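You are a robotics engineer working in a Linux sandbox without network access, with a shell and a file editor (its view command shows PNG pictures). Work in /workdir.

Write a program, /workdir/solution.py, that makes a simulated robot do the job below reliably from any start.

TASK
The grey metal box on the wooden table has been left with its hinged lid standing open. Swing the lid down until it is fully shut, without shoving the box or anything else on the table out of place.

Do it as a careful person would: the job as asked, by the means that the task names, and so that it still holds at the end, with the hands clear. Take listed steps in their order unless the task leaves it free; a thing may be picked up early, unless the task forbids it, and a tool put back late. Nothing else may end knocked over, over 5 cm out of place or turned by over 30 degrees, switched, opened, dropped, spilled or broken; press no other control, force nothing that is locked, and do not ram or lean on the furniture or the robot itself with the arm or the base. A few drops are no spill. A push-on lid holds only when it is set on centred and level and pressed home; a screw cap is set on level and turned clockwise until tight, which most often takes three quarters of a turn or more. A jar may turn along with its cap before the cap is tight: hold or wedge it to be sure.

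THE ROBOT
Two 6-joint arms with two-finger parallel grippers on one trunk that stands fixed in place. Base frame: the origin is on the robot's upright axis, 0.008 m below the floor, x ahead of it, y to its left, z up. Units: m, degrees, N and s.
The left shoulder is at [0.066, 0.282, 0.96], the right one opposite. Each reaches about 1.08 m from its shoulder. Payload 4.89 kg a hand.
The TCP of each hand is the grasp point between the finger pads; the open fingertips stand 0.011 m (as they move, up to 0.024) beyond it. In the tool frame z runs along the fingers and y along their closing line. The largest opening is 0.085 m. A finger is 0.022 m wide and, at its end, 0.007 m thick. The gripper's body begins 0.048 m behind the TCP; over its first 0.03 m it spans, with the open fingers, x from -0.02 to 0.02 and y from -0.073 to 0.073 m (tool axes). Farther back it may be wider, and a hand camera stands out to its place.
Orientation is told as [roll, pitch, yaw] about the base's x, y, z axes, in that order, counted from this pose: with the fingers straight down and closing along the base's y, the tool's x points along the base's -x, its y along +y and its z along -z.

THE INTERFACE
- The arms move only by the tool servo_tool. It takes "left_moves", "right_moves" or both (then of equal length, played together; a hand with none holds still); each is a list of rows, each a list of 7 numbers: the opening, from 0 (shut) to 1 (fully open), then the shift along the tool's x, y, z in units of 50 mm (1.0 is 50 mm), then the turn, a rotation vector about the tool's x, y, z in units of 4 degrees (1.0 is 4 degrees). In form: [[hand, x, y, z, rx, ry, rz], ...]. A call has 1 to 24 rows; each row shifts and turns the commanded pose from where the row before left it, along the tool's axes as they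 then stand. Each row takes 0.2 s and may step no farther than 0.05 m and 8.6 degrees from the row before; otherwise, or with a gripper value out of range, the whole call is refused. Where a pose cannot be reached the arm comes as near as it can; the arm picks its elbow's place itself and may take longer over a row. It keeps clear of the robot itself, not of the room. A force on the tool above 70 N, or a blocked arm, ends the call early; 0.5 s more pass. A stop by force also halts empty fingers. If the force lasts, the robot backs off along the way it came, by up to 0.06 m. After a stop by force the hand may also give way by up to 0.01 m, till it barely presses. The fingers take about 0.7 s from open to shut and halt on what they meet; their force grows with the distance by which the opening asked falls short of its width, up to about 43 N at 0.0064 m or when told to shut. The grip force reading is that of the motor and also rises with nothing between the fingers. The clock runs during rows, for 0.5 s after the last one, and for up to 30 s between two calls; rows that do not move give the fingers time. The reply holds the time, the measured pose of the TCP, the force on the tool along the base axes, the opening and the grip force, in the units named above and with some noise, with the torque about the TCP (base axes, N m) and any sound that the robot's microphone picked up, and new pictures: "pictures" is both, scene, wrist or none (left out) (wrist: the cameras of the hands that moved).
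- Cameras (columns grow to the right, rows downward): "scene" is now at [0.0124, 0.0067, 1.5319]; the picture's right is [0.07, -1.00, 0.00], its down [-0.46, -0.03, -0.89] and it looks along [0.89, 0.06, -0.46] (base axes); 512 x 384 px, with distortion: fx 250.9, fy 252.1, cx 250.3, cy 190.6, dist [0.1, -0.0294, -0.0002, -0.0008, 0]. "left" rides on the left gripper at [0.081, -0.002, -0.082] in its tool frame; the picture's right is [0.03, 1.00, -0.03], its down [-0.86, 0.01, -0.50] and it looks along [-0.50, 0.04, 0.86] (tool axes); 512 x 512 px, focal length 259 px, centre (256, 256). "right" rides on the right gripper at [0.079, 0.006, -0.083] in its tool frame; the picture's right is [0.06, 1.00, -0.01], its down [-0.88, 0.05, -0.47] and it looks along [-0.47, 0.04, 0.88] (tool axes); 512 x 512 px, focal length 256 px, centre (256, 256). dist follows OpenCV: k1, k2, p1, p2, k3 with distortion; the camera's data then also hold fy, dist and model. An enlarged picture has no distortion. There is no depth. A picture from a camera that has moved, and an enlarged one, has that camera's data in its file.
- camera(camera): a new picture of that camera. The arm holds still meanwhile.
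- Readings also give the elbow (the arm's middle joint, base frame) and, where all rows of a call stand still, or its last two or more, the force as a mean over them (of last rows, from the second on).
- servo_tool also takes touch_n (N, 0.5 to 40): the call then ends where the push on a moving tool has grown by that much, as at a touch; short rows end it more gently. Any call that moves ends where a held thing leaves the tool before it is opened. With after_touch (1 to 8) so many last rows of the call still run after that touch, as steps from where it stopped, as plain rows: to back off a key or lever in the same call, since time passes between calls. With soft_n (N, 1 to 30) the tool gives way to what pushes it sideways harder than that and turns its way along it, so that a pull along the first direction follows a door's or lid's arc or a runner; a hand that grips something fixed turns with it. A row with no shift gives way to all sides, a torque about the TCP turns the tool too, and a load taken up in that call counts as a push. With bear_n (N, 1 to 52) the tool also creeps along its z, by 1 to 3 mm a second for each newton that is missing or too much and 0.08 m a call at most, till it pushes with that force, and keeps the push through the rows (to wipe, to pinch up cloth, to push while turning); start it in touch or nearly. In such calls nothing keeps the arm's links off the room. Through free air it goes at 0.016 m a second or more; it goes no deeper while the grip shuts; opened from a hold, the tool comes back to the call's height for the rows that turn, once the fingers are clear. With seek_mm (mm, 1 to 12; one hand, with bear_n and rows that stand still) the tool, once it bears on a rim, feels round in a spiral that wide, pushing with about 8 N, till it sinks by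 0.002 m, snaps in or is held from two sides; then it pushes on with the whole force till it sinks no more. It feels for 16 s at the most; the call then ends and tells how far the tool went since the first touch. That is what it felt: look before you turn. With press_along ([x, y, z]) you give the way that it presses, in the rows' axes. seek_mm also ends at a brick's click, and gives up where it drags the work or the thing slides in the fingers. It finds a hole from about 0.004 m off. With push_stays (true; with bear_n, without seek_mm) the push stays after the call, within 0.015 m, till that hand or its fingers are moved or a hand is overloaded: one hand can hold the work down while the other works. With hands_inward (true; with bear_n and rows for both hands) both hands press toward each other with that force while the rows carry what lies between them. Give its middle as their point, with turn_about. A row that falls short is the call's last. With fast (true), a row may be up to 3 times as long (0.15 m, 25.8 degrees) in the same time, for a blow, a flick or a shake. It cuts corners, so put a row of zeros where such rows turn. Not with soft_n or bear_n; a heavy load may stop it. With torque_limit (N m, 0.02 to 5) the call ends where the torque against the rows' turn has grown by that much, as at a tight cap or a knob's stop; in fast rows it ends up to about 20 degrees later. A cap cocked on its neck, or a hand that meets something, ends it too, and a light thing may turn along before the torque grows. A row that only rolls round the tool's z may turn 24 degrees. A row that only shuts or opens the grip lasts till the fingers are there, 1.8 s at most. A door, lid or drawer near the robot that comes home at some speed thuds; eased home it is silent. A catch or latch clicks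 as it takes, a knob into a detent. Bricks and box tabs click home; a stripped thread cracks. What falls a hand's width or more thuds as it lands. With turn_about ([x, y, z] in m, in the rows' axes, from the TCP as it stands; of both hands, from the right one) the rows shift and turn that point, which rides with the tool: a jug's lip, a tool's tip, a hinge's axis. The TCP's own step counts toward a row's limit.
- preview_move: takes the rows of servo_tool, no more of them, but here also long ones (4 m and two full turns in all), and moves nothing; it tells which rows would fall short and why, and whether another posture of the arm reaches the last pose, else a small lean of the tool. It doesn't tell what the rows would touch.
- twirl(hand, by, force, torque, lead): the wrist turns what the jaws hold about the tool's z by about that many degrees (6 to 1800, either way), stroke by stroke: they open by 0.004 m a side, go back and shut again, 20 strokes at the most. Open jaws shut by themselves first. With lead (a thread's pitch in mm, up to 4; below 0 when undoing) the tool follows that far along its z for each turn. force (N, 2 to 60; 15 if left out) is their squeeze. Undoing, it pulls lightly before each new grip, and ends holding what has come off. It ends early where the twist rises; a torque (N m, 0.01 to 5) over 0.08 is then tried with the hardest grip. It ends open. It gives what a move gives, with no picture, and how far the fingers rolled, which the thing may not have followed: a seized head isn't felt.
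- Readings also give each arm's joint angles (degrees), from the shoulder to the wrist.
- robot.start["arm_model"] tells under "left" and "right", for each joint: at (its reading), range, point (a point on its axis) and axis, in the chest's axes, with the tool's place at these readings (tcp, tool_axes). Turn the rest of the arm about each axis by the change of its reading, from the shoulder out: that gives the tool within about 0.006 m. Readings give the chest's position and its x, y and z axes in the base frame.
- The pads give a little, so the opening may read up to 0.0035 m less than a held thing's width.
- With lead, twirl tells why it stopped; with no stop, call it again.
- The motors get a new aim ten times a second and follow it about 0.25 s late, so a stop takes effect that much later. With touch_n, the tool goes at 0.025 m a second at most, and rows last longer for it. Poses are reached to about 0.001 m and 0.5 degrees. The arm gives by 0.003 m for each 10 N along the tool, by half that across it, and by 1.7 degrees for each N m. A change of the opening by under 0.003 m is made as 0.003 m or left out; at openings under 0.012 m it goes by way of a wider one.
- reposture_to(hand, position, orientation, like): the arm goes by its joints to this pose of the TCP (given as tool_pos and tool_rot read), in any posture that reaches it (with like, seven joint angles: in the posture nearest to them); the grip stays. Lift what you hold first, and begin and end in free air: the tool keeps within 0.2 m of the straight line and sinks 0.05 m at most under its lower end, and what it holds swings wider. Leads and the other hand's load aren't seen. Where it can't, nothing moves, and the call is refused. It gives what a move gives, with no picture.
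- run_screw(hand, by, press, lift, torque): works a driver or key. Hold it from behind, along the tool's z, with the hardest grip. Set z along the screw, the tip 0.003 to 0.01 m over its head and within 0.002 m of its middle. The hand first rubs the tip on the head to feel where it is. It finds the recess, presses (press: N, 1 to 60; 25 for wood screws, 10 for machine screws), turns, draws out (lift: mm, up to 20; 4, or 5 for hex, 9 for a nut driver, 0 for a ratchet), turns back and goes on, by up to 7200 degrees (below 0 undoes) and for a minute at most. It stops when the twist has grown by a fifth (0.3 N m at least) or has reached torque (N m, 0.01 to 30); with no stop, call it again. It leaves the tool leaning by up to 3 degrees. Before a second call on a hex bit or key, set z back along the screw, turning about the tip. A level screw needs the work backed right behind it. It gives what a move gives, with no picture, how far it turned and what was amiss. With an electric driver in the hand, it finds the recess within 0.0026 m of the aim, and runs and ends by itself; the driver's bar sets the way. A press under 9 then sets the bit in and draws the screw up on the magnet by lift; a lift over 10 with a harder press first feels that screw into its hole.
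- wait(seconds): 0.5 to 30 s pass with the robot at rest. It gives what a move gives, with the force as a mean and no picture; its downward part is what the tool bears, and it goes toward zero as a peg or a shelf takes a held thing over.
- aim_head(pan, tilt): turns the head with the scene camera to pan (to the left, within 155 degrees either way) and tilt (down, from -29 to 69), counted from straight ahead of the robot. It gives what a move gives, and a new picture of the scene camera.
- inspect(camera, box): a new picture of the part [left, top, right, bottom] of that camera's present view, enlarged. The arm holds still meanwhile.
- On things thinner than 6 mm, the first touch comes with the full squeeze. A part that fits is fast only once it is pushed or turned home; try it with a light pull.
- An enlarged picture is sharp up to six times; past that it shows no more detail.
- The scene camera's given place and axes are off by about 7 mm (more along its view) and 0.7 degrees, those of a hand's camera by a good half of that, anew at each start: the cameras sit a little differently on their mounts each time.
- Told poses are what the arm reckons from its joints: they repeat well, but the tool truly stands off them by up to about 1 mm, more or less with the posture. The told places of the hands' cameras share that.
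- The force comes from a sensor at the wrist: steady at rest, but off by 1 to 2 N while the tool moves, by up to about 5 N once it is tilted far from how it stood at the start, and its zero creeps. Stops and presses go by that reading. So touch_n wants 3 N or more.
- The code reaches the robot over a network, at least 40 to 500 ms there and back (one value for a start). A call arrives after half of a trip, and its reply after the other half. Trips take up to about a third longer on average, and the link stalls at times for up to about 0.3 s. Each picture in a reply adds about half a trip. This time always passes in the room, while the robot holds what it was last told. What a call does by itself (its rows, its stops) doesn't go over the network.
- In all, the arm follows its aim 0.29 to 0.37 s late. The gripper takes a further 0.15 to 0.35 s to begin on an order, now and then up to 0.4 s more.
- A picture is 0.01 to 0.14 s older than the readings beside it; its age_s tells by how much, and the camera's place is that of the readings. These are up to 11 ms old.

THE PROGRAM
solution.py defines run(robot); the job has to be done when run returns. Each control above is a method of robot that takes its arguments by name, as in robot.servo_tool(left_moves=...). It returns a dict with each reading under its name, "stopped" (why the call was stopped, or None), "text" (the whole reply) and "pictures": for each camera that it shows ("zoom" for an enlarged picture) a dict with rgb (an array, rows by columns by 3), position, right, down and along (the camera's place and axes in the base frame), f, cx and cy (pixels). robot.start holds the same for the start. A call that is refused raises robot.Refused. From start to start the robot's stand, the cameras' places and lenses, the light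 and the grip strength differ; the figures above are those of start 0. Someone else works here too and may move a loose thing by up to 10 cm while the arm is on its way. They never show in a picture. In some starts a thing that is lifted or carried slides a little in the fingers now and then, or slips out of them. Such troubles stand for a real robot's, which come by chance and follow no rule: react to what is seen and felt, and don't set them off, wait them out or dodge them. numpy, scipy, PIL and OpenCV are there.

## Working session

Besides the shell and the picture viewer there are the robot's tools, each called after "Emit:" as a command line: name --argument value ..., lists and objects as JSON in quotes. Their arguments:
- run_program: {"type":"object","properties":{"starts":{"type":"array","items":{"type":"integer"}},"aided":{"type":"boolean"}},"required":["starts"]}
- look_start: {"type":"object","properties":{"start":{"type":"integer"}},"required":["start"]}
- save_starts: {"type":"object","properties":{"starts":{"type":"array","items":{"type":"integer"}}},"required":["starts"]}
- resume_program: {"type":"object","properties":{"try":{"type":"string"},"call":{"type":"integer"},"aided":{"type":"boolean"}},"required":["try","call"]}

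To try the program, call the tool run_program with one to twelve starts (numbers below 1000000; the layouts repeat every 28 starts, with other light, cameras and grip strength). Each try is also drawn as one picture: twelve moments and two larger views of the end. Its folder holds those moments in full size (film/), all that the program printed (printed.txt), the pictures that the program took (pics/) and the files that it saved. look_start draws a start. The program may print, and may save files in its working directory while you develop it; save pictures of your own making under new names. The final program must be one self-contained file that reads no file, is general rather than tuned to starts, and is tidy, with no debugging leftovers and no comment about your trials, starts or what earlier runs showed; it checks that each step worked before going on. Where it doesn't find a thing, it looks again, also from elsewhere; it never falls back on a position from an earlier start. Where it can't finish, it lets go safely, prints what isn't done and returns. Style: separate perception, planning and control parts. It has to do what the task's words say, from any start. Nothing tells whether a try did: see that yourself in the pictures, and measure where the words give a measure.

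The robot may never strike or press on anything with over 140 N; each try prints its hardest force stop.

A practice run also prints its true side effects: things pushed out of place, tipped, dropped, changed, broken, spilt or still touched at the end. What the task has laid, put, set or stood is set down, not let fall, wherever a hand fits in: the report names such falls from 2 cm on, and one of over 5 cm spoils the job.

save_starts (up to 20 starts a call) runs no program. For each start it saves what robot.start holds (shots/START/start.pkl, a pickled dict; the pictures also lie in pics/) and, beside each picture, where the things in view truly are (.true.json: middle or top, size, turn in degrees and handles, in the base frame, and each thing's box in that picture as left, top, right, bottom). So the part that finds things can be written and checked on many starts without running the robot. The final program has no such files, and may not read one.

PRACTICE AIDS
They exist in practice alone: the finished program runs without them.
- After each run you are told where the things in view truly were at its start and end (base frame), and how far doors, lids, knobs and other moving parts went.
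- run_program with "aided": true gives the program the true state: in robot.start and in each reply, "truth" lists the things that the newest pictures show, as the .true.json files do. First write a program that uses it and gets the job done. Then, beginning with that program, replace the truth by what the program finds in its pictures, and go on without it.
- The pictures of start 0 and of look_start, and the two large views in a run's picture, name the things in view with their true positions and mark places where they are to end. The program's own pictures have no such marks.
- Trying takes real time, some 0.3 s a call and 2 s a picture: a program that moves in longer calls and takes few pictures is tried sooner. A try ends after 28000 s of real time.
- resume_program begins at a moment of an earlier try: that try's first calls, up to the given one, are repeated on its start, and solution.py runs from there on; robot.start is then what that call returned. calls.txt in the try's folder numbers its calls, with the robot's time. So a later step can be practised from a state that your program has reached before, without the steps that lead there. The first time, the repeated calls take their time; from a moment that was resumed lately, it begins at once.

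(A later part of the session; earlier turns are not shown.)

View /workdir/dev/v.png

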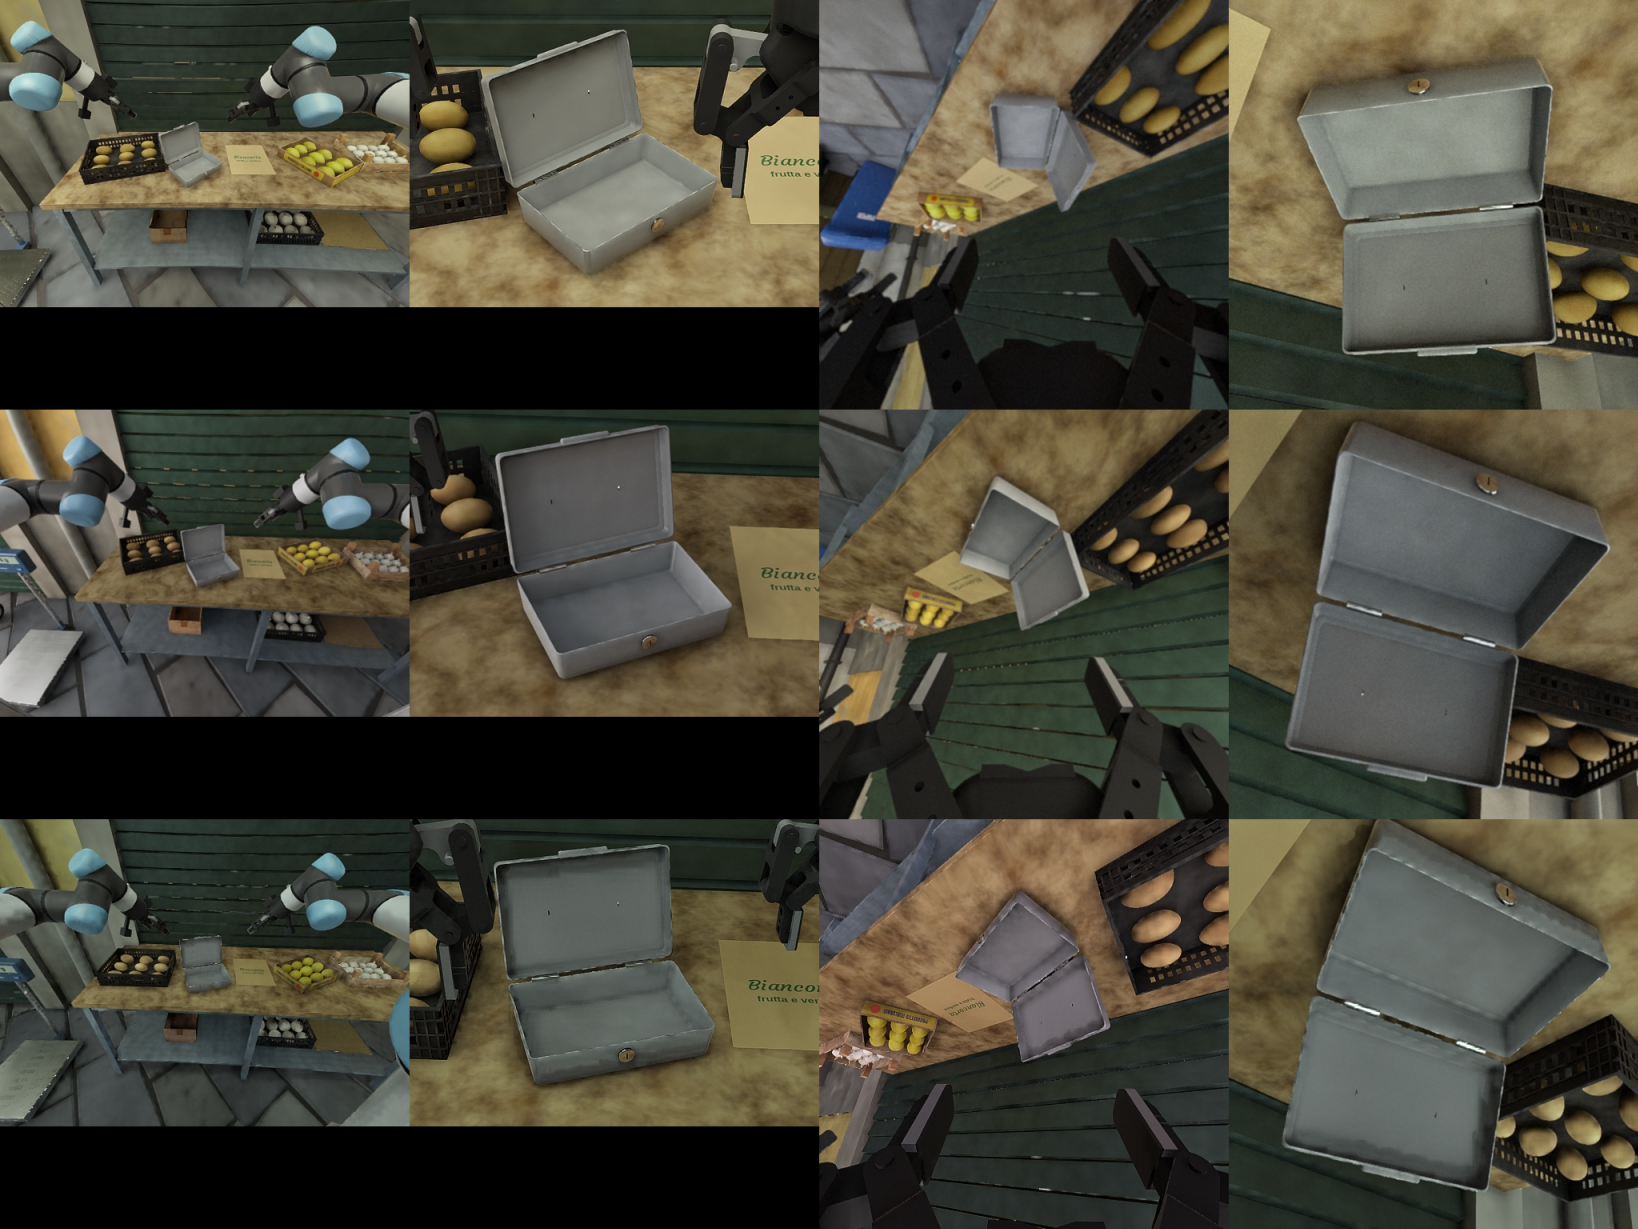

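```bash
cd /workdir; mkdir -p parts; cat > parts/0_head.py <<'E'
"""Shut the hinged lid of the grey metal box on the table.

Perception fits a model of the box to its outline in the head and hand cameras.
Planning lays the open jaws of one hand round the lid's free edge and along its arc.
Control swings the lid down between the jaws, presses it home and checks the result.
"""
from dataclasses import astuple, dataclass, replace
from itertools import product

import cv2
import numpy as np
from scipy import ndimage
from scipy.spatial.transform import Rotation

# ======================================================================================
# Geometry (base frame, metres and degrees)
# ======================================================================================

UP = np.array([0.0, 0.0, 1.0])
HANDS = {"left": 1.0, "right": -1.0}


def unit(v):
    return v / np.linalg.norm(v)


def cos(degrees):
    return np.cos(np.radians(degrees))


def sin(degrees):
    return np.sin(np.radians(degrees))


@dataclass(frozen=True)
class Box:
    """The box, placed by the middle of its hinge. Default sizes only seed the fit."""
    x: float
    y: float
    z: float
    yaw: float = 0.0          # direction from the front wall to the hinge
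    angle: float = 100.0      # of the lid, 0 when shut
    width: float = 0.24       # along the hinge
    length: float = 0.17      # from the hinge to the free edge
    height: float = 0.06      # of the body
    thickness: float = 0.025  # of the lid

    @property
    def hinge(self):
        return np.array([self.x, self.y, self.z])

    @property
    def middle(self):
        return self.hinge + 0.25 * self.length * (self.axes()[0] + self.axes(0.0)[0])

    def axes(self, angle=None):
        """Rows: from the hinge to the free edge, along the hinge, out of the lid's top."""
        angle = self.angle if angle is None else angle
        back = np.array([cos(self.yaw), sin(self.yaw), 0.0])
        return np.array([UP * sin(angle) - back * cos(angle),
                         [-back[1], back[0], 0.0],
                         UP * cos(angle) + back * sin(angle)])

    def point(self, local, angle=None):
        """Base coordinates of points given in the lid's axes."""
        return self.hinge + np.asarray(local) @ self.axes(angle)

    def solids(self):
        """Vertices of the body and of the lid, each a convex solid with rounded corners."""
        body = [self._ring(0.0), self._ring(0.004 - self.height), self._ring(-self.height, 0.003)]
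        lid = [self._ring(0.0), self._ring(0.75 * self.thickness), self._ring(self.thickness, 0.007)]
        return np.array([self.point(np.vstack(body), 0.0), self.point(np.vstack(lid))])

    def _ring(self, level, inset=0.0, corner=0.009, hinge_gap=0.003):
        turn = np.add.outer([0, 90, 180, 270], [0, 45, 90]).ravel()
        quadrant = np.repeat([45, 135, 225, 315], 3)
        half = np.array([self.length - hinge_gap, self.width]) / 2 - corner
        ring = np.sign(np.c_[cos(quadrant), sin(quadrant)]) * half
        ring += (corner - inset) * np.c_[cos(turn), sin(turn)]
        return np.c_[ring + [(self.length + hinge_gap) / 2, 0.0], np.full(len(ring), level)]


E
cat > parts/1_perception.py <<'E'
# ======================================================================================
# Perception
# ======================================================================================

WORK_HEIGHT = 0.85  # rough height of things on a table; the fit measures the true one
MOUNT_SPREAD = {"scene": [0.005, 0.005, 0.009, 0.5, 0.5, 0.5],
                "left": [0.0025, 0.0025, 0.004, 0.25, 0.25, 0.25],
                "right": [0.0025, 0.0025, 0.004, 0.25, 0.25, 0.25]}


class View:
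    """One picture with its camera model and its colours as (brightness, warmth, greenness)."""

    def __init__(self, camera, picture):
        self.camera = camera
        self.position = np.asarray(picture["position"], float)
        self.axes = np.array([picture[k] for k in ("right", "down", "along")], float)
        self.focal = np.array([picture["f"], picture.get("fy", picture["f"])], float)
        self.centre = np.array([picture["cx"], picture["cy"]], float) - 0.5
        self.distortion = np.asarray(picture.get("dist", np.zeros(5)), float)
        smooth = cv2.GaussianBlur(np.asarray(picture["rgb"], np.float32), (0, 0), 0.8)
        red, green, blue = np.moveaxis(np.log(smooth + 12.0), 2, 0)
        self.colour = np.dstack([(red + green + blue) / 3, red - blue, green - (red + blue) / 2])
        self.shape = self.colour.shape[:2]

    def project(self, points, mount=None):
        """Pixels of base points; `mount` corrects the camera's place and axes."""
        local = (np.asarray(points) - self.position) @ self.axes.T
        if mount is not None:
            local = local + np.cross(np.radians(mount[3:]), local) + mount[:3]
        ray = local[..., :2] / np.maximum(local[..., 2:], 0.01)
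        r2 = np.minimum((ray ** 2).sum(-1, keepdims=True), 3.0)
        k1, k2, _, _, k3 = self.distortion
        return self.centre + self.focal * ray * (1 + r2 * (k1 + r2 * (k2 + r2 * k3)))

    def on_level(self, pixel, height):
        """Where the ray of a pixel meets a level plane, or None."""
        matrix = np.array([[self.focal[0], 0, self.centre[0]], [0, self.focal[1], self.centre[1]], [0, 0, 1]])
        ray = cv2.undistortPoints(np.array([[pixel]], float), matrix, self.distortion)[0, 0]
        ray = np.append(ray, 1.0) @ self.axes
        return self.position + ray * (height - self.position[2]) / ray[2] if ray[2] < -0.1 else None

    def scale_at(self, point):
        """Pixels per metre."""
        return self.focal[0] / max((point - self.position) @ self.axes[2], 0.05)

    def contains(self, pixels, margin=0):
        return np.all((pixels >= margin) & (pixels <= np.array(self.shape[::-1]) - 1 - margin), axis=-1)


def sample(image, pixels):
    pixels = pixels.astype(np.float32)
    return cv2.remap(image, pixels[..., 0], pixels[..., 1], cv2.INTER_LINEAR, borderMode=cv2.BORDER_REPLICATE)


def grow(mask, pixels):
    """Dilate a mask, or erode it for a negative count."""
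    kernel = np.ones((2 * max(1, round(abs(pixels))) + 1,) * 2, np.uint8)
    return (cv2.dilate if pixels > 0 else cv2.erode)(mask.astype(np.uint8), kernel) > 0


def silhouette(view, box, mount=None):
    mask = np.zeros(view.shape, np.uint8)
    for pixels in view.project(box.solids(), mount):
        cv2.fillConvexPoly(mask, cv2.convexHull(np.round(pixels).astype(np.int32)), 1)
    return mask > 0


def grey_patches(view, count=6):
    """Pixels in the middle of the largest grey patches that lie on wood."""
    brightness, warmth, greenness = np.moveaxis(view.colour, 2, 0)
    wood = grow(grow((warmth > 0.25) & (greenness < 0.6 * warmth), -1), 1)
    labels, regions = ndimage.label(wood)
    table = np.zeros(view.shape, np.uint8)
    sizes = np.bincount(labels.ravel(), minlength=regions + 1)[1:]
    for label in 1 + np.flatnonzero(sizes > 0.01 * wood.size):
        cv2.fillConvexPoly(table, cv2.convexHull(cv2.findNonZero((labels == label).astype(np.uint8))), 1)
    if not table.any():
        return []
    wood_colour = np.median(view.colour[wood & (table > 0)], axis=0)
    grey = (table > 0) & (warmth < wood_colour[1] - 0.25) & (brightness > wood_colour[0] - 0.6)
    room = cv2.distanceTransform(grow(grow(grey, 1), -1).astype(np.uint8), cv2.DIST_L2, 3)
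    patches = []
    while len(patches) < count and room.max() >= 4:
        _, radius, _, pixel = cv2.minMaxLoc(room)
        patches.append(pixel)
        cv2.circle(room, pixel, int(2 * radius) + 6, 0, -1)
    return patches


def likeness(view, colour):
    """How much each pixel looks like the same paint, whatever its shading: 0 to 1."""
    distance = (((view.colour - colour) / [0.6, 0.2, 0.07]) ** 2).sum(2)
    return (1 / (1 + distance ** 2)).astype(np.float32)


def match_silhouette(view, paint, box, reach):
    """Slide the box's silhouette over `paint`: the best contrast and its shift in pixels."""
    inside = silhouette(view, box)
    if inside.sum() < 50:
        return 0.0, np.zeros(2)
    scale = view.scale_at(box.middle)
    whole = grow(inside, 0.02 * scale)
    band = whole & ~inside
    left, top, columns, rows = cv2.boundingRect(whole.astype(np.uint8))
    crop = np.s_[top:top + rows, left:left + columns]
    template = (inside[crop] / inside.sum() - band[crop] / max(band.sum(), 1)).astype(np.float32)
    pad = int(reach * scale)
    window = np.pad(paint, pad)[top:top + rows + 2 * pad, left:left + columns + 2 * pad]
    _, contrast, _, place = cv2.minMaxLoc(cv2.matchTemplate(window, template, cv2.TM_CCORR))
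    return contrast, np.array(place, float) - pad


def propose_boxes(view):
    """Rough guesses of the open box in one wide picture, as lists of turns, likeliest first."""
    proposals = []
    for column, row in grey_patches(view):
        spot = view.on_level((column, row), WORK_HEIGHT)
        if spot is None or np.hypot(*spot[:2]) > 1.5:
            continue
        patch = view.colour[max(row - 4, 0):row + 5, max(column - 4, 0):column + 5]
        paint = likeness(view, np.median(patch, axis=(0, 1)))
        guesses = []
        for yaw in range(-180, 180, 12):
            box = Box(*spot, yaw)
            box = Box(*(spot - 0.3 * box.length * box.axes(0.0)[0]), yaw)
            contrast, shift = match_silhouette(view, paint, box, 0.12)
            hinge = view.on_level(view.project(box.hinge) + shift, WORK_HEIGHT)
            if hinge is not None and contrast > 0.3:
                guesses.append((contrast, Box(*hinge, yaw)))
        if guesses:
            proposals.append(sorted(guesses, key=lambda guess: -guess[0])[:3])
    proposals.sort(key=lambda guesses: -guesses[0][0])
    return [[box for _, box in guesses] for guesses in proposals]


def box_probability(view, box, mount):
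    """Per pixel, how much its colour is that inside the silhouette rather than round it."""
    inside = silhouette(view, box, mount)
    scale = view.scale_at(box.middle)
    bins = np.array([24, 40, 32])
    cell = np.clip((view.colour - [2.5, -0.6, -0.3]) / [3.2, 2.0, 0.8] * bins, 0, bins - 1).astype(int)
    index = np.ravel_multi_index(np.moveaxis(cell, 2, 0), bins)
    shares = []
    for region in (grow(inside, -0.002 * scale), grow(inside, 0.04 * scale) & ~grow(inside, 0.002 * scale)):
        counts = np.bincount(index[region], minlength=bins.prod()).reshape(bins)
        shares.append(ndimage.gaussian_filter(counts / max(region.sum(), 1), 0.7).ravel() + 1e-7)
    return (shares[0] / (shares[0] + shares[1]))[index].astype(np.float32)


def outline(view, box, mount, spacing=0.007):
    """Points along the visible outline, as weights of the box's vertices, and their normals."""
    solids = view.project(box.solids(), mount)
    count = solids.shape[1]
    hulls = [cv2.convexHull(pixels.astype(np.float32), returnPoints=False).ravel() for pixels in solids]
    step = spacing * view.scale_at(box.middle)
    blends, normals = [], []
    for solid, (pixels, hull) in enumerate(zip(solids, hulls)):
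        other = solids[1 - solid][hulls[1 - solid]].astype(np.float32)
        for a, b in zip(hull, np.roll(hull, -1)):
            edge = pixels[b] - pixels[a]
            pieces = min(int(np.linalg.norm(edge) / step), 60)
            for share in (np.arange(pieces) + 0.5) / max(pieces, 1):
                pixel = pixels[a] + share * edge
                if cv2.pointPolygonTest(other, tuple(pixel), True) < -step and view.contains(pixel, 4):
                    blend = np.zeros(2 * count)
                    blend[[solid * count + a, solid * count + b]] = 1 - share, share
                    blends.append(blend)
                    normals.append(unit(np.array([edge[1], -edge[0]])))
    return np.reshape(blends, (-1, 2 * count)), np.reshape(normals, (-1, 2))


class Edges:
    """The edges that one view shows within `reach` metres of the model's outline."""

    def __init__(self, view, box, mount, reach):
        self.view = view
        self.scale = view.scale_at(box.middle)
        self.blends, self.normals = outline(view, box, mount)
        self.targets = self.blends @ view.project(box.solids().reshape(-1, 3), mount)
        self.strength = np.zeros(len(self.targets))
        if len(self.targets):
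            self._search(box_probability(view, box, mount), max(3.0, reach * self.scale))

    def _search(self, probability, reach):
        offsets = np.linspace(-2 * reach, 2 * reach, 81)
        lines = self.targets[:, None] + offsets[:, None] * self.normals[:, None]
        total = np.cumsum(sample(probability, lines), axis=1)
        near = np.arange(20, 61)
        fall = (total[:, near] + total[:, near - 1] - total[:, near - 16] - total[:, near + 15]) / 15
        slope = np.linalg.norm(np.gradient(sample(self.view.colour, lines) * [1, 2, 4], axis=1), axis=2)[:, near]
        score = np.maximum(fall, 0) * (0.5 + slope / (slope.max(axis=1, keepdims=True) + 1e-6))
        best = np.argmax(score * np.exp(-0.3 * (offsets[near] / reach) ** 2), axis=1)
        self.strength = np.clip(2 * fall[np.arange(len(best)), best], 0, 1)
        self.targets = self.targets + offsets[near][best, None] * self.normals

    def misses(self, vertices, mount):
        """How far each edge lies from the outline, in metres at the box."""
        pixels = self.blends @ self.view.project(vertices, mount)
        return ((pixels - self.targets) * self.normals).sum(1) / self.scale


@dataclass
class Fit:
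    box: Box
    mounts: dict    # per camera: correction of its place and axes
    support: list   # per view: the share of the outline that lies on an edge


def shape_doubts(box):
    """Weak expectations that settle what the pictures leave open, in standard deviations."""
    proportions = [(getattr(box, size) / getattr(Box, size) - box.length / Box.length) / 0.06
                   for size in ("width", "height", "thickness")]
    return [(box.z - WORK_HEIGHT) / 0.02, (box.length / Box.length - 1) / 0.1, *proportions]


def fit_box(views, box, mounts=None, reaches=(0.025, 0.015, 0.008, 0.005, 0.004)):
    """Fit the box, and small errors of the cameras' mounts, to its outline in all views."""
    cameras = sorted({view.camera for view in views})
    spread = np.concatenate([MOUNT_SPREAD[camera] for camera in cameras])
    state = np.concatenate([astuple(box), *[(mounts or {}).get(camera, np.zeros(6)) for camera in cameras]])
    size = len(astuple(box))

    def unpack(values):
        return Box(*values[:size]), dict(zip(cameras, values[size:].reshape(-1, 6)))

    def misses(values):
        model, corrections = unpack(values)
        vertices = model.solids().reshape(-1, 3)
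        return [found.misses(vertices, corrections[found.view.camera]) for found in edges]

    def residuals(values):
        return np.r_[weights * np.concatenate(misses(values)), shape_doubts(unpack(values)[0]), values[size:] / spread]

    for reach in reaches:
        box, mounts = unpack(state)
        edges = [Edges(view, box, mounts[view.camera], reach) for view in views]
        strength = np.concatenate([found.strength for found in edges])
        for tolerance in (reach, reach / 2, reach / 4):
            weights = strength / np.hypot(1, np.concatenate(misses(state)) / tolerance) / reach
            now = residuals(state)
            jacobian = np.array([(residuals(state + step) - now) / 1e-5 for step in 1e-5 * np.eye(len(state))]).T
            state = state - np.linalg.solve(jacobian.T @ jacobian + 0.01 * np.eye(len(state)), jacobian.T @ now)
    support = [np.sum((np.abs(miss) < 0.002) & (found.strength > 0.4)) / max(len(miss), 40)
               for miss, found in zip(misses(state), edges)]
    return Fit(*unpack(state), support)


def align_mount(view, box):
    """A camera turn that lays a roughly placed model on the box in this view."""
    core = grow(silhouette(view, box), -0.02 * view.scale_at(box.middle))
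    if not core.any():
        return np.zeros(6)
    _, shift = match_silhouette(view, likeness(view, np.median(view.colour[core], axis=0)), box, 0.08)
    across, down = np.degrees(shift / view.focal)
    return np.array([0, 0, 0, -down, across, 0])


E
cat > dev/lib.py <<'E'
import glob,pickle,json,time,sys
for f in sorted(glob.glob('/workdir/parts/*.py')): exec(compile(open(f).read(),f,'exec'))
def tr(t):
    t=[x for x in t if 'lid' in x['name']][0]
    back=np.cross(unit(np.array(t['axis'])),UP)
    return np.array(t['pivot']),np.degrees(np.arctan2(back[1],back[0])),t['now'],np.linalg.norm(np.array(t['handles'][0])-t['pivot'])
def draw(pic,view,box,mount=None):
    im=np.ascontiguousarray(pic['rgb'][...,::-1])
    for px in view.project(box.solids(),mount):
        cv2.polylines(im,[cv2.convexHull(np.round(px*16).astype(np.int32))],True,(0,0,255),1,cv2.LINE_AA,4)
    return cv2.copyMakeBorder(im,0,512-im.shape[0],0,512-im.shape[1],0)
np.set_printoptions(precision=3,suppress=True,linewidth=200)
E
cat > dev/t_coarse.py <<'E'
from lib import *
for i in sorted(int(p.split('/')[-1]) for p in glob.glob('/workdir/shots/*')):
    st=pickle.load(open(f'/workdir/shots/{i}/start.pkl','rb')); t=tr(json.load(open(f'/workdir/shots/{i}/pics/000_scene.true.json'))['things'])
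    t0=time.time(); v=View('scene',st['pictures']['scene']); P=propose_boxes(v)
    print(i,len(P),(np.round((P[0][0].hinge-t[0])*1000),[round(b.yaw-t[1]) for b in P[0]]) if P else None,round(time.time()-t0,2))
E
cat > dev/t_fit.py <<'E'
from lib import *
A=[]
for f in sorted(glob.glob('/workdir/runs/00[56]_start*/data.pkl')):
    D=pickle.load(open(f,'rb')); t=tr(D['truth1']); t0=time.time()
    P=propose_boxes(View('scene',D['scene']))
    vs=[View(c,D['z'+c]) for c in('scene','left','right')]
    m=max((fit_box(vs[:1],b) for b in P[0]),key=lambda f:f.support[0])
    F=fit_box(vs,m.box,{v.camera:align_mount(v,m.box) for v in vs}); b=F.box
    row=np.r_[(b.hinge-t[0])@b.axes(0).T*1000,b.yaw-t[1],b.angle,np.array([b.width,b.length,b.height,b.thickness])/t[3]];A.append(row)
    print(f.split('/')[-2][4:],np.round((m.box.hinge-t[0])*1000),np.round(m.support,2),row,np.round(F.support,2),round(time.time()-t0,1))
    cv2.imwrite('/workdir/dev/fit_%s.png'%f.split('/')[-2][9:],np.hstack([draw(D['z'+v.camera],v,b,F.mounts[v.camera]) for v in vs]))
print(np.mean(A,0),np.std(A,0))
E
cd dev; python t_coarse.py; python t_fit.py
```

```text
0 3 (array([ 20.,   0., -10.]), [-7, 5, 17]) 0.15
1 2 (array([19., 29., -5.]), [3, -9, 15]) 0.14
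2 3 (array([-10.,  -8.,   5.]), [7, -5, -17]) 0.14
3 5 (array([-3., -5., -9.]), [3, -9, 15]) 0.33
4 5 (array([ 14., -12.,   2.]), [6, -6, 18]) 0.28
5 1 (array([  0., -16.,  -9.]), [1, 13, -11]) 0.09
6 3 (array([28.,  3.,  3.]), [1, 13, -11]) 0.14
7 0 None 0.05
8 2 (array([10.,  1., -1.]), [4, -8, -20]) 0.14
9 2 (array([-6., -3.,  5.]), [0, 12, -12]) 0.09
10 2 (array([-0., 13.,  2.]), [7, -5, -185]) 0.15
11 3 (array([ 37.,   2., -11.]), [7, -5, 19]) 0.13
12 1 (array([49.,  7., -1.]), [-2, 10, -14]) 0.09
13 1 (array([14., 10., -8.]), [6, -6, 18]) 0.14
14 5 (array([-14.,   2.,   0.]), [0, -12, 12]) 0.32
15 6 (array([-2., -4.,  0.]), [3, -9, 15]) 0.4
16 1 (array([ 14.,  -3., -12.]), [4, -8, 16]) 0.09
17 6 (array([13.,  3.,  0.]), [4, -8, 16]) 0.3
18 3 (array([ 28., -15., -15.]), [-5, 7, -173]) 0.13
19 1 (array([ 39.,  -7., -12.]), [5, -7, -19]) 0.08
20 5 (array([36., -8., -1.]), [-2, 10, -14]) 0.31
21 3 (array([ 24.,  -1., -17.]), [-7, 5, 17]) 0.13
22 5 (array([118.,  38.,  -5.]), [-191, -203, -179]) 0.23
23 3 (array([13., -4.,  0.]), [-1, -13, 11]) 0.15
24 3 (array([16., -6.,  0.]), [-3, 9, -15]) 0.14
25 3 (array([ 41.,  19., -13.]), [-1, 11, -193]) 0.14
26 3 (array([ 14.,   7., -11.]), [-2, 10, -14]) 0.14
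27 5 (array([3., 1., 5.]), [-13, -1, 11]) 0.29
28 5 (array([-15.,  -7., -10.]), [-7, 5, -19]) 0.26
29 5 (array([ 7., 19., -5.]), [3, -9, 15]) 0.28
30 2 (array([ 22., -17.,   5.]), [-5, 7, -17]) 0.09
31 3 (array([14., -4., -9.]), [3, 15, -9]) 0.14
32 3 (array([ 28., -14.,   2.]), [6, -6, 18]) 0.13
33 1 (array([37.,  0., -9.]), [1, 13, -11]) 0.1
34 3 (array([24.,  4.,  3.]), [1, -11, 13]) 0.14
35 3 (array([34., 15., -8.]), [5, -7, -19]) 0.13
36 2 (array([30.,  1., -1.]), [4, -8, -20]) 0.13
37 3 (array([ 2., -7.,  5.]), [0, 12, -12]) 0.13
38 4 (array([ 14., -16.,   2.]), [-5, 7, -17]) 0.34
39 3 (array([  5.,   2., -11.]), [-5, 7, -17]) 0.13
start0 [ 26.   4. -12.] [0.83] [ -1.925  -1.372   3.59   -0.087 103.809   1.409   0.969   0.312   0.143] [0.83 0.82 0.76] 1.0
start1 [ 1. 21. -2.] [0.75] [  3.015   0.335   4.483   0.093 105.755   1.425   0.97    0.282   0.15 ] [0.85 0.9  0.84] 1.0
start10 [-6. 12.  2.] [0.9] [  1.216   1.54    6.917   0.07  104.794   1.417   0.961   0.294   0.143] [0.9  0.76 0.82] 0.9
start11 [ 19. -10.  -6.] [0.77] [ -1.742  -3.833  -1.904   0.281 105.144   1.434   0.975   0.285   0.151] [0.81 0.93 0.79] 0.9
start2 [-2. -8.  3.] [0.8] [  5.346   2.419   2.515  -0.22  104.734   1.42    0.966   0.289   0.148] [0.83 0.88 0.86] 0.9
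start3 [ -6.  -2. -12.] [0.79] [  0.507   2.099   2.804  -0.383 105.078   1.424   0.969   0.287   0.149] [0.92 0.9  0.85] 1.1
start4 [-15.  -4.   6.] [0.91] [ -2.457  -1.556   4.209  -0.242 104.673   1.42    0.97    0.296   0.146] [0.89 0.86 0.91] 1.0
start5 [-22. -11.  -6.] [0.94] [  3.922  -1.078   3.205   0.419 105.413   1.426   0.968   0.291   0.146] [0.94 0.86 0.94] 1.0
start6 [13.  8.  5.] [0.88] [ -1.401   4.344   1.238   0.072 104.641   1.422   0.968   0.292   0.147] [0.88 0.78 0.71] 1.0
start7 [   49. -1170.    -8.] [0.] [  48.699 1169.765   -8.    -234.728  100.       1.433    1.015    0.358    0.149] [0. 0. 0.] 0.5
start8 [-0. -4. -1.] [0.92] [ -4.185   0.92    0.218  -0.121 105.78    1.438   0.975   0.294   0.151] [0.92 0.91 0.84] 1.0
start9 [-16.  -2.   1.] [0.91] [  6.977   4.369   5.189   0.457 103.425   1.414   0.957   0.304   0.142] [0.89 0.68 0.8 ] 0.9
start12 [34.  7.  0.] [0.81] [  7.569   8.329   4.717   0.398 105.247   1.42    0.966   0.287   0.148] [0.84 0.88 0.75] 1.0
start13 [ 0.  8. -7.] [0.9] [  2.614  -2.062   4.668   0.333 104.834   1.423   0.964   0.288   0.148] [0.89 0.89 0.89] 0.9
start14 [-16.   7.   2.] [0.89] [ -2.897   2.571   0.426   0.023 104.241   1.421   0.969   0.301   0.144] [0.85 0.75 0.62] 1.1
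start15 [-2.  1. -3.] [0.9] [  1.806   2.821  -3.437  -0.189 104.439   1.427   0.968   0.298   0.144] [0.89 0.8  0.84] 1.1
start17 [16.  2. -3.] [0.81] [  1.931   1.493   2.479   0.095 104.06    1.437   0.979   0.298   0.149] [0.81 0.92 0.86] 0.9
start18 [ 17.  -4. -14.] [0.9] [  1.307   3.077   1.052   0.302 104.257   1.433   0.974   0.304   0.142] [0.9  0.79 0.61] 0.9
start20 [ 10. -13.   1.] [0.87] [  3.965  -4.188   2.214   0.015 105.764   1.447   0.978   0.281   0.154] [0.87 0.94 0.85] 0.9
start21 [  4.   6. -13.] [0.81] [ 11.893   4.323   9.032  -0.018 105.25    1.41    0.956   0.314   0.139] [0.75 0.86 0.6 ] 0.9
start22 [99.  8. -5.] [0.55] [  35.123   13.109   26.686 -180.145   78.412    1.286    0.819    0.275    0.122] [0.61 0.33 0.68] 1.0
start25 [23. 23. -7.] [0.8] [ -6.134   4.187  -4.834  -0.371 103.75    1.434   0.984   0.298   0.15 ] [0.85 0.89 0.84] 0.9
start26 [ 2. 10. -9.] [0.86] [ -0.16   -1.596  -0.998  -0.169 105.525   1.425   0.971   0.285   0.149] [0.9  0.87 0.93] 0.9
start27 [-4.  2.  3.] [0.95] [ -3.387   4.003  -5.83    0.056 104.474   1.442   0.987   0.301   0.15 ] [0.95 0.87 0.91] 1.1
[  4.65   50.584   2.527 -17.252 103.479   1.42    0.966   0.296   0.146] [ 12.093 233.395   6.41   57.882   5.351   0.03    0.033   0.016   0.006]
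```

```bash
cd /workdir/dev; python -c "
import cv2,numpy as np
cv2.imwrite('v.png',np.vstack([cv2.imread(f'fit_{i}.png') for i in (21,22,7)]))"
```

```text
(no output)
```

View /workdir/dev/v.png

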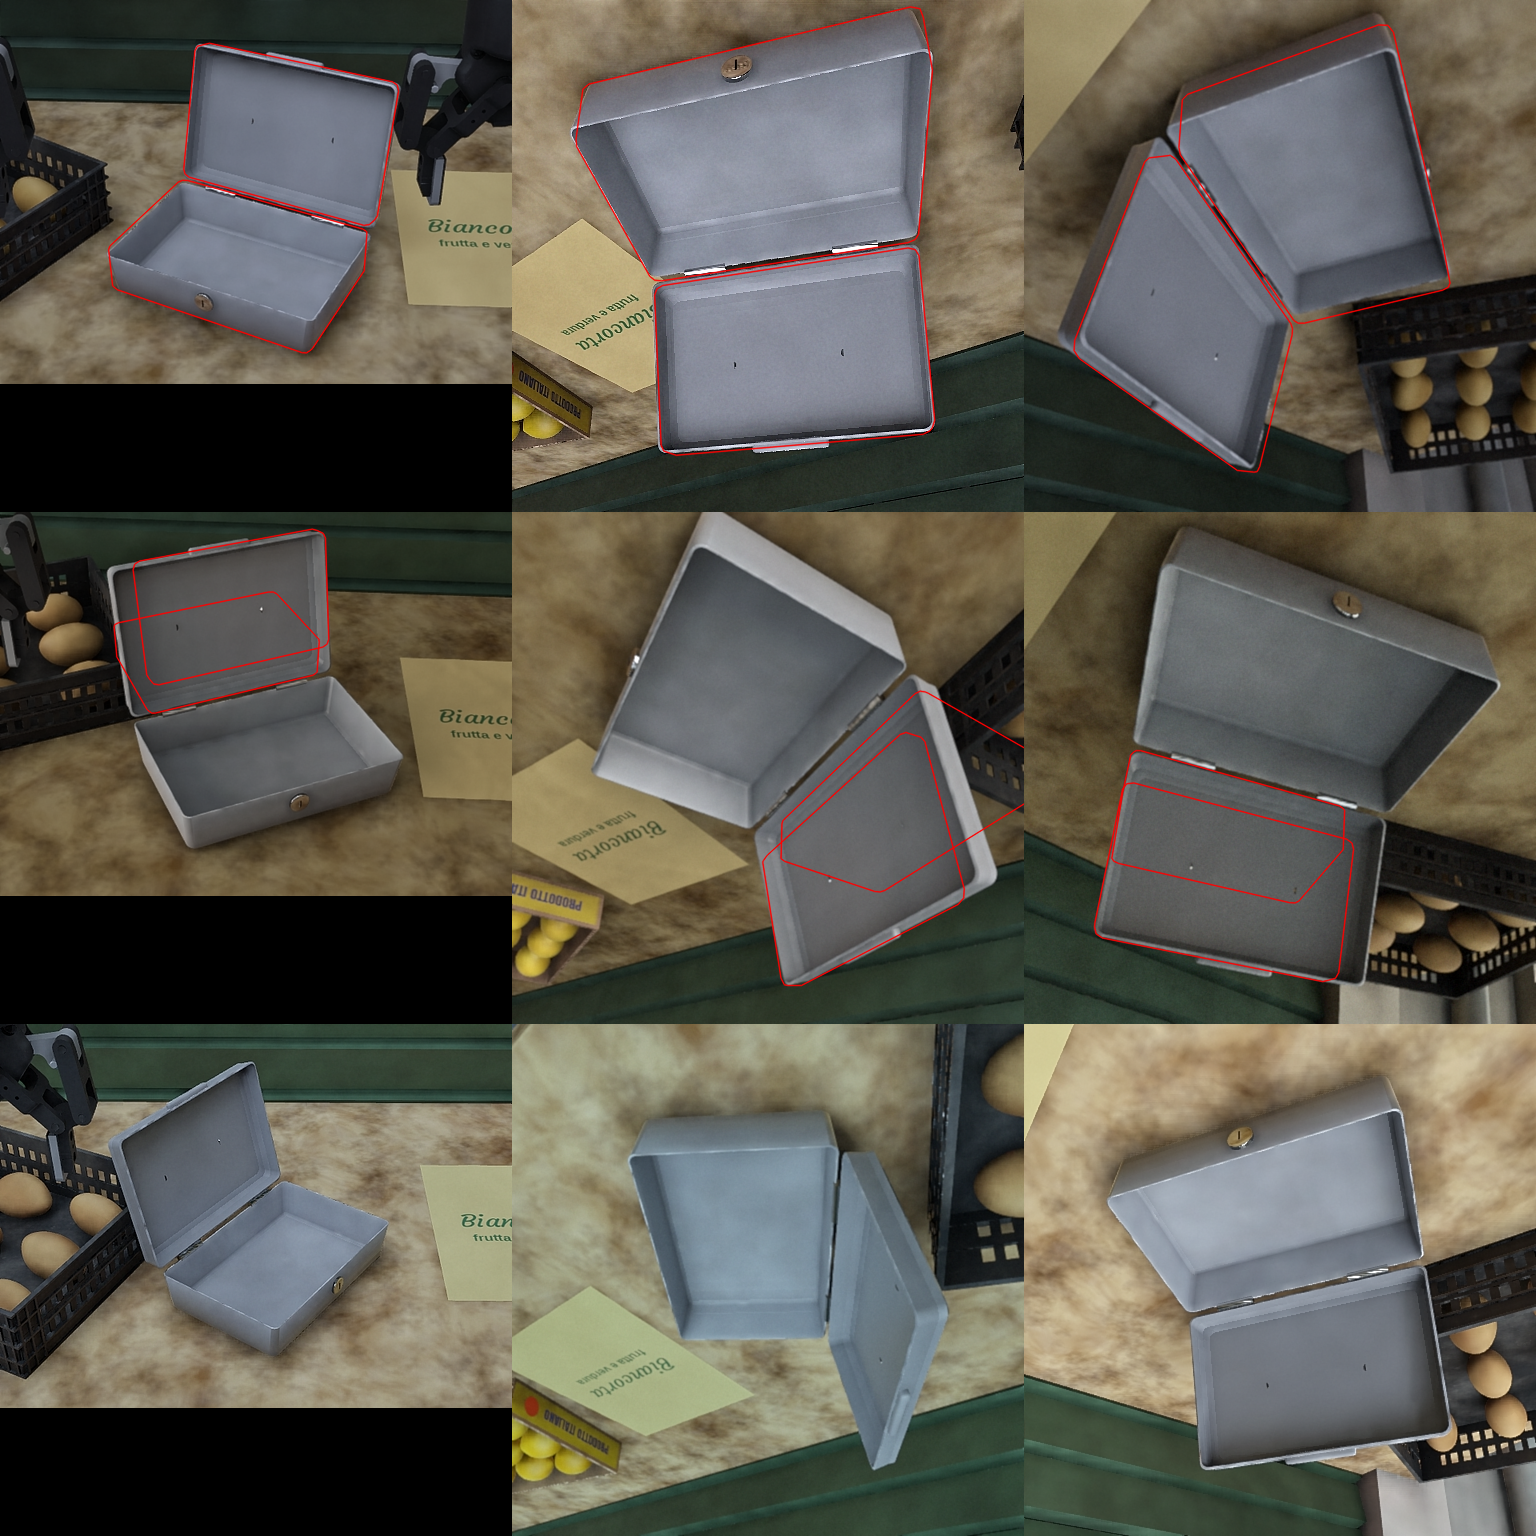

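Emit:
save_starts --starts '[40,41,42,43,44,45,46,47,48,49,50,51,52,53,54,55,56,57,58,59]'

```text
shots/40: start.pkl, pics/000_scene.true.json, pics/000_right.true.json, pics/000_left.true.json
shots/41: start.pkl, pics/000_scene.true.json, pics/000_right.true.json, pics/000_left.true.json
shots/42: start.pkl, pics/000_scene.true.json, pics/000_right.true.json, pics/000_left.true.json
shots/43: start.pkl, pics/000_scene.true.json, pics/000_right.true.json, pics/000_left.true.json
shots/44: start.pkl, pics/000_scene.true.json, pics/000_right.true.json, pics/000_left.true.json
shots/45: start.pkl, pics/000_scene.true.json, pics/000_right.true.json, pics/000_left.true.json
shots/46: start.pkl, pics/000_scene.true.json, pics/000_right.true.json, pics/000_left.true.json
shots/47: start.pkl, pics/000_scene.true.json, pics/000_right.true.json, pics/000_left.true.json
shots/48: start.pkl, pics/000_scene.true.json, pics/000_right.true.json, pics/000_left.true.json
shots/49: start.pkl, pics/000_scene.true.json, pics/000_right.true.json, pics/000_left.true.json
shots/50: start.pkl, pics/000_scene.true.json, pics/000_right.true.json, pics/000_left.true.json
shots/51: start.pkl, pics/000_scene.true.json, pics/000_right.true.json, pics/000_left.true.json
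shots/52: start.pkl, pics/000_scene.true.json, pics/000_right.true.json, pics/000_left.true.json
shots/53: start.pkl, pics/000_scene.true.json, pics/000_right.true.json, pics/000_left.true.json
shots/54: start.pkl, pics/000_scene.true.json, pics/000_right.true.json, pics/000_left.true.json
shots/55: start.pkl, pics/000_scene.true.json, pics/000_right.true.json, pics/000_left.true.json
shots/56: start.pkl, pics/000_scene.true.json, pics/000_right.true.json, pics/000_left.true.json
shots/57: start.pkl, pics/000_scene.true.json, pics/000_right.true.json, pics/000_left.true.json
shots/58: start.pkl, pics/000_scene.true.json, pics/000_right.true.json, pics/000_left.true.json
shots/59: start.pkl, pics/000_scene.true.json, pics/000_right.true.json, pics/000_left.true.json
```

Emit:
save_starts --starts '[60,61,62,63,64,65,66,67,68,69,70,71,72,73,74,75,76,77,78,79]'

```text
shots/60: start.pkl, pics/000_scene.true.json, pics/000_right.true.json, pics/000_left.true.json
shots/61: start.pkl, pics/000_scene.true.json, pics/000_right.true.json, pics/000_left.true.json
shots/62: start.pkl, pics/000_scene.true.json, pics/000_right.true.json, pics/000_left.true.json
shots/63: start.pkl, pics/000_scene.true.json, pics/000_right.true.json, pics/000_left.true.json
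shots/64: start.pkl, pics/000_scene.true.json, pics/000_right.true.json, pics/000_left.true.json
shots/65: start.pkl, pics/000_scene.true.json, pics/000_right.true.json, pics/000_left.true.json
shots/66: start.pkl, pics/000_scene.true.json, pics/000_right.true.json, pics/000_left.true.json
shots/67: start.pkl, pics/000_scene.true.json, pics/000_right.true.json, pics/000_left.true.json
shots/68: start.pkl, pics/000_scene.true.json, pics/000_right.true.json, pics/000_left.true.json
shots/69: start.pkl, pics/000_scene.true.json, pics/000_right.true.json, pics/000_left.true.json
shots/70: start.pkl, pics/000_scene.true.json, pics/000_right.true.json, pics/000_left.true.json
shots/71: start.pkl, pics/000_scene.true.json, pics/000_right.true.json, pics/000_left.true.json
shots/72: start.pkl, pics/000_scene.true.json, pics/000_right.true.json, pics/000_left.true.json
shots/73: start.pkl, pics/000_scene.true.json, pics/000_right.true.json, pics/000_left.true.json
shots/74: start.pkl, pics/000_scene.true.json, pics/000_right.true.json, pics/000_left.true.json
shots/75: start.pkl, pics/000_scene.true.json, pics/000_right.true.json, pics/000_left.true.json
shots/76: start.pkl, pics/000_scene.true.json, pics/000_right.true.json, pics/000_left.true.json
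shots/77: start.pkl, pics/000_scene.true.json, pics/000_right.true.json, pics/000_left.true.json
shots/78: start.pkl, pics/000_scene.true.json, pics/000_right.true.json, pics/000_left.true.json
shots/79: start.pkl, pics/000_scene.true.json, pics/000_right.true.json, pics/000_left.true.json
```

Emit:
save_starts --starts '[80,81,82,83,84,85,86,87,88,89,90,91,92,93,94,95,96,97,98,99]'

```text
shots/80: start.pkl, pics/000_scene.true.json, pics/000_right.true.json, pics/000_left.true.json
shots/81: start.pkl, pics/000_scene.true.json, pics/000_right.true.json, pics/000_left.true.json
shots/82: start.pkl, pics/000_scene.true.json, pics/000_right.true.json, pics/000_left.true.json
shots/83: start.pkl, pics/000_scene.true.json, pics/000_right.true.json, pics/000_left.true.json
shots/84: start.pkl, pics/000_scene.true.json, pics/000_right.true.json, pics/000_left.true.json
shots/85: start.pkl, pics/000_scene.true.json, pics/000_right.true.json, pics/000_left.true.json
shots/86: start.pkl, pics/000_scene.true.json, pics/000_right.true.json, pics/000_left.true.json
shots/87: start.pkl, pics/000_scene.true.json, pics/000_right.true.json, pics/000_left.true.json
shots/88: start.pkl, pics/000_scene.true.json, pics/000_right.true.json, pics/000_left.true.json
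shots/89: start.pkl, pics/000_scene.true.json, pics/000_right.true.json, pics/000_left.true.json
shots/90: start.pkl, pics/000_scene.true.json, pics/000_right.true.json, pics/000_left.true.json
shots/91: start.pkl, pics/000_scene.true.json, pics/000_right.true.json, pics/000_left.true.json
shots/92: start.pkl, pics/000_scene.true.json, pics/000_right.true.json, pics/000_left.true.json
shots/93: start.pkl, pics/000_scene.true.json, pics/000_right.true.json, pics/000_left.true.json
shots/94: start.pkl, pics/000_scene.true.json, pics/000_right.true.json, pics/000_left.true.json
shots/95: start.pkl, pics/000_scene.true.json, pics/000_right.true.json, pics/000_left.true.json
shots/96: start.pkl, pics/000_scene.true.json, pics/000_right.true.json, pics/000_left.true.json
shots/97: start.pkl, pics/000_scene.true.json, pics/000_right.true.json, pics/000_left.true.json
shots/98: start.pkl, pics/000_scene.true.json, pics/000_right.true.json, pics/000_left.true.json
shots/99: start.pkl, pics/000_scene.true.json, pics/000_right.true.json, pics/000_left.true.json
```

```bash
cd /workdir/dev; cat >> lib.py <<'E'
def tbox(t): L=t[3]*.97; return Box(*t[0],t[1],t[2],L*1.47,L,L*.303,L*.152)
def shots():
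    for i in sorted(int(p.split('/')[-1]) for p in glob.glob('/workdir/shots/*')):
        yield i,pickle.load(open(f'/workdir/shots/{i}/start.pkl','rb')),tr(json.load(open(f'/workdir/shots/{i}/pics/000_scene.true.json'))['things'])
E
cat > t_col.py <<'E'
from lib import *
A=[];ang=set()
for i,st,t in shots():
    v=View('scene',st['pictures']['scene']); b=tbox(t); m=align_mount(v,b); s=silhouette(v,b,m); ang.add(t[2])
    ins=v.colour[grow(s,-2)]; band=grow(s,14)&~grow(s,4); row=v.project(b.hinge)[1]; rr=np.arange(384)[:,None]
    wood=v.colour[band&(rr>row+12)]; top=np.nonzero(s.any(1))[0][0]; wall=v.colour[band&(rr<top-3)]
    c=np.median(ins,0)
    A.append(np.r_[c,np.percentile(ins,3,0)-c,np.percentile(ins,97,0)-c,np.median(wood,0)-c,np.median(wall,0)-c,np.median(v.colour,(0,1))-c])
A=np.array(A);print(ang,len(A))
for k,n in enumerate(['box','lo','hi','wood','wall','median']): print(n,*np.percentile(A[:,3*k:3*k+3],[0,10,50,90,100],0).T)
E
python t_col.py
```

```text
{105.0} 100
box [4.415 4.632 4.848 5.035 5.25 ] [-0.225 -0.111 -0.029  0.081  0.133] [-0.094 -0.056 -0.009  0.03   0.057]
lo [-1.146 -0.403 -0.285 -0.214 -0.174] [-0.079 -0.043 -0.026 -0.016 -0.012] [-0.021 -0.013 -0.01  -0.007 -0.005]
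hi [0.057 0.08  0.129 0.259 0.414] [0.033 0.047 0.063 0.093 0.113] [0.004 0.007 0.009 0.014 0.02 ]
wood [-0.218 -0.143  0.033  0.181  0.335] [0.335 0.39  0.454 0.512 0.605] [-0.01   0.023  0.062  0.094  0.135]
wall [-1.14  -0.982 -0.842 -0.668 -0.533] [-0.123 -0.028  0.03   0.107  0.159] [0.112 0.133 0.172 0.203 0.234]
median [-0.56  -0.464 -0.308 -0.146  0.059] [-0.033 -0.003  0.018  0.036  0.061] [-0.002  0.016  0.029  0.063  0.103]
```

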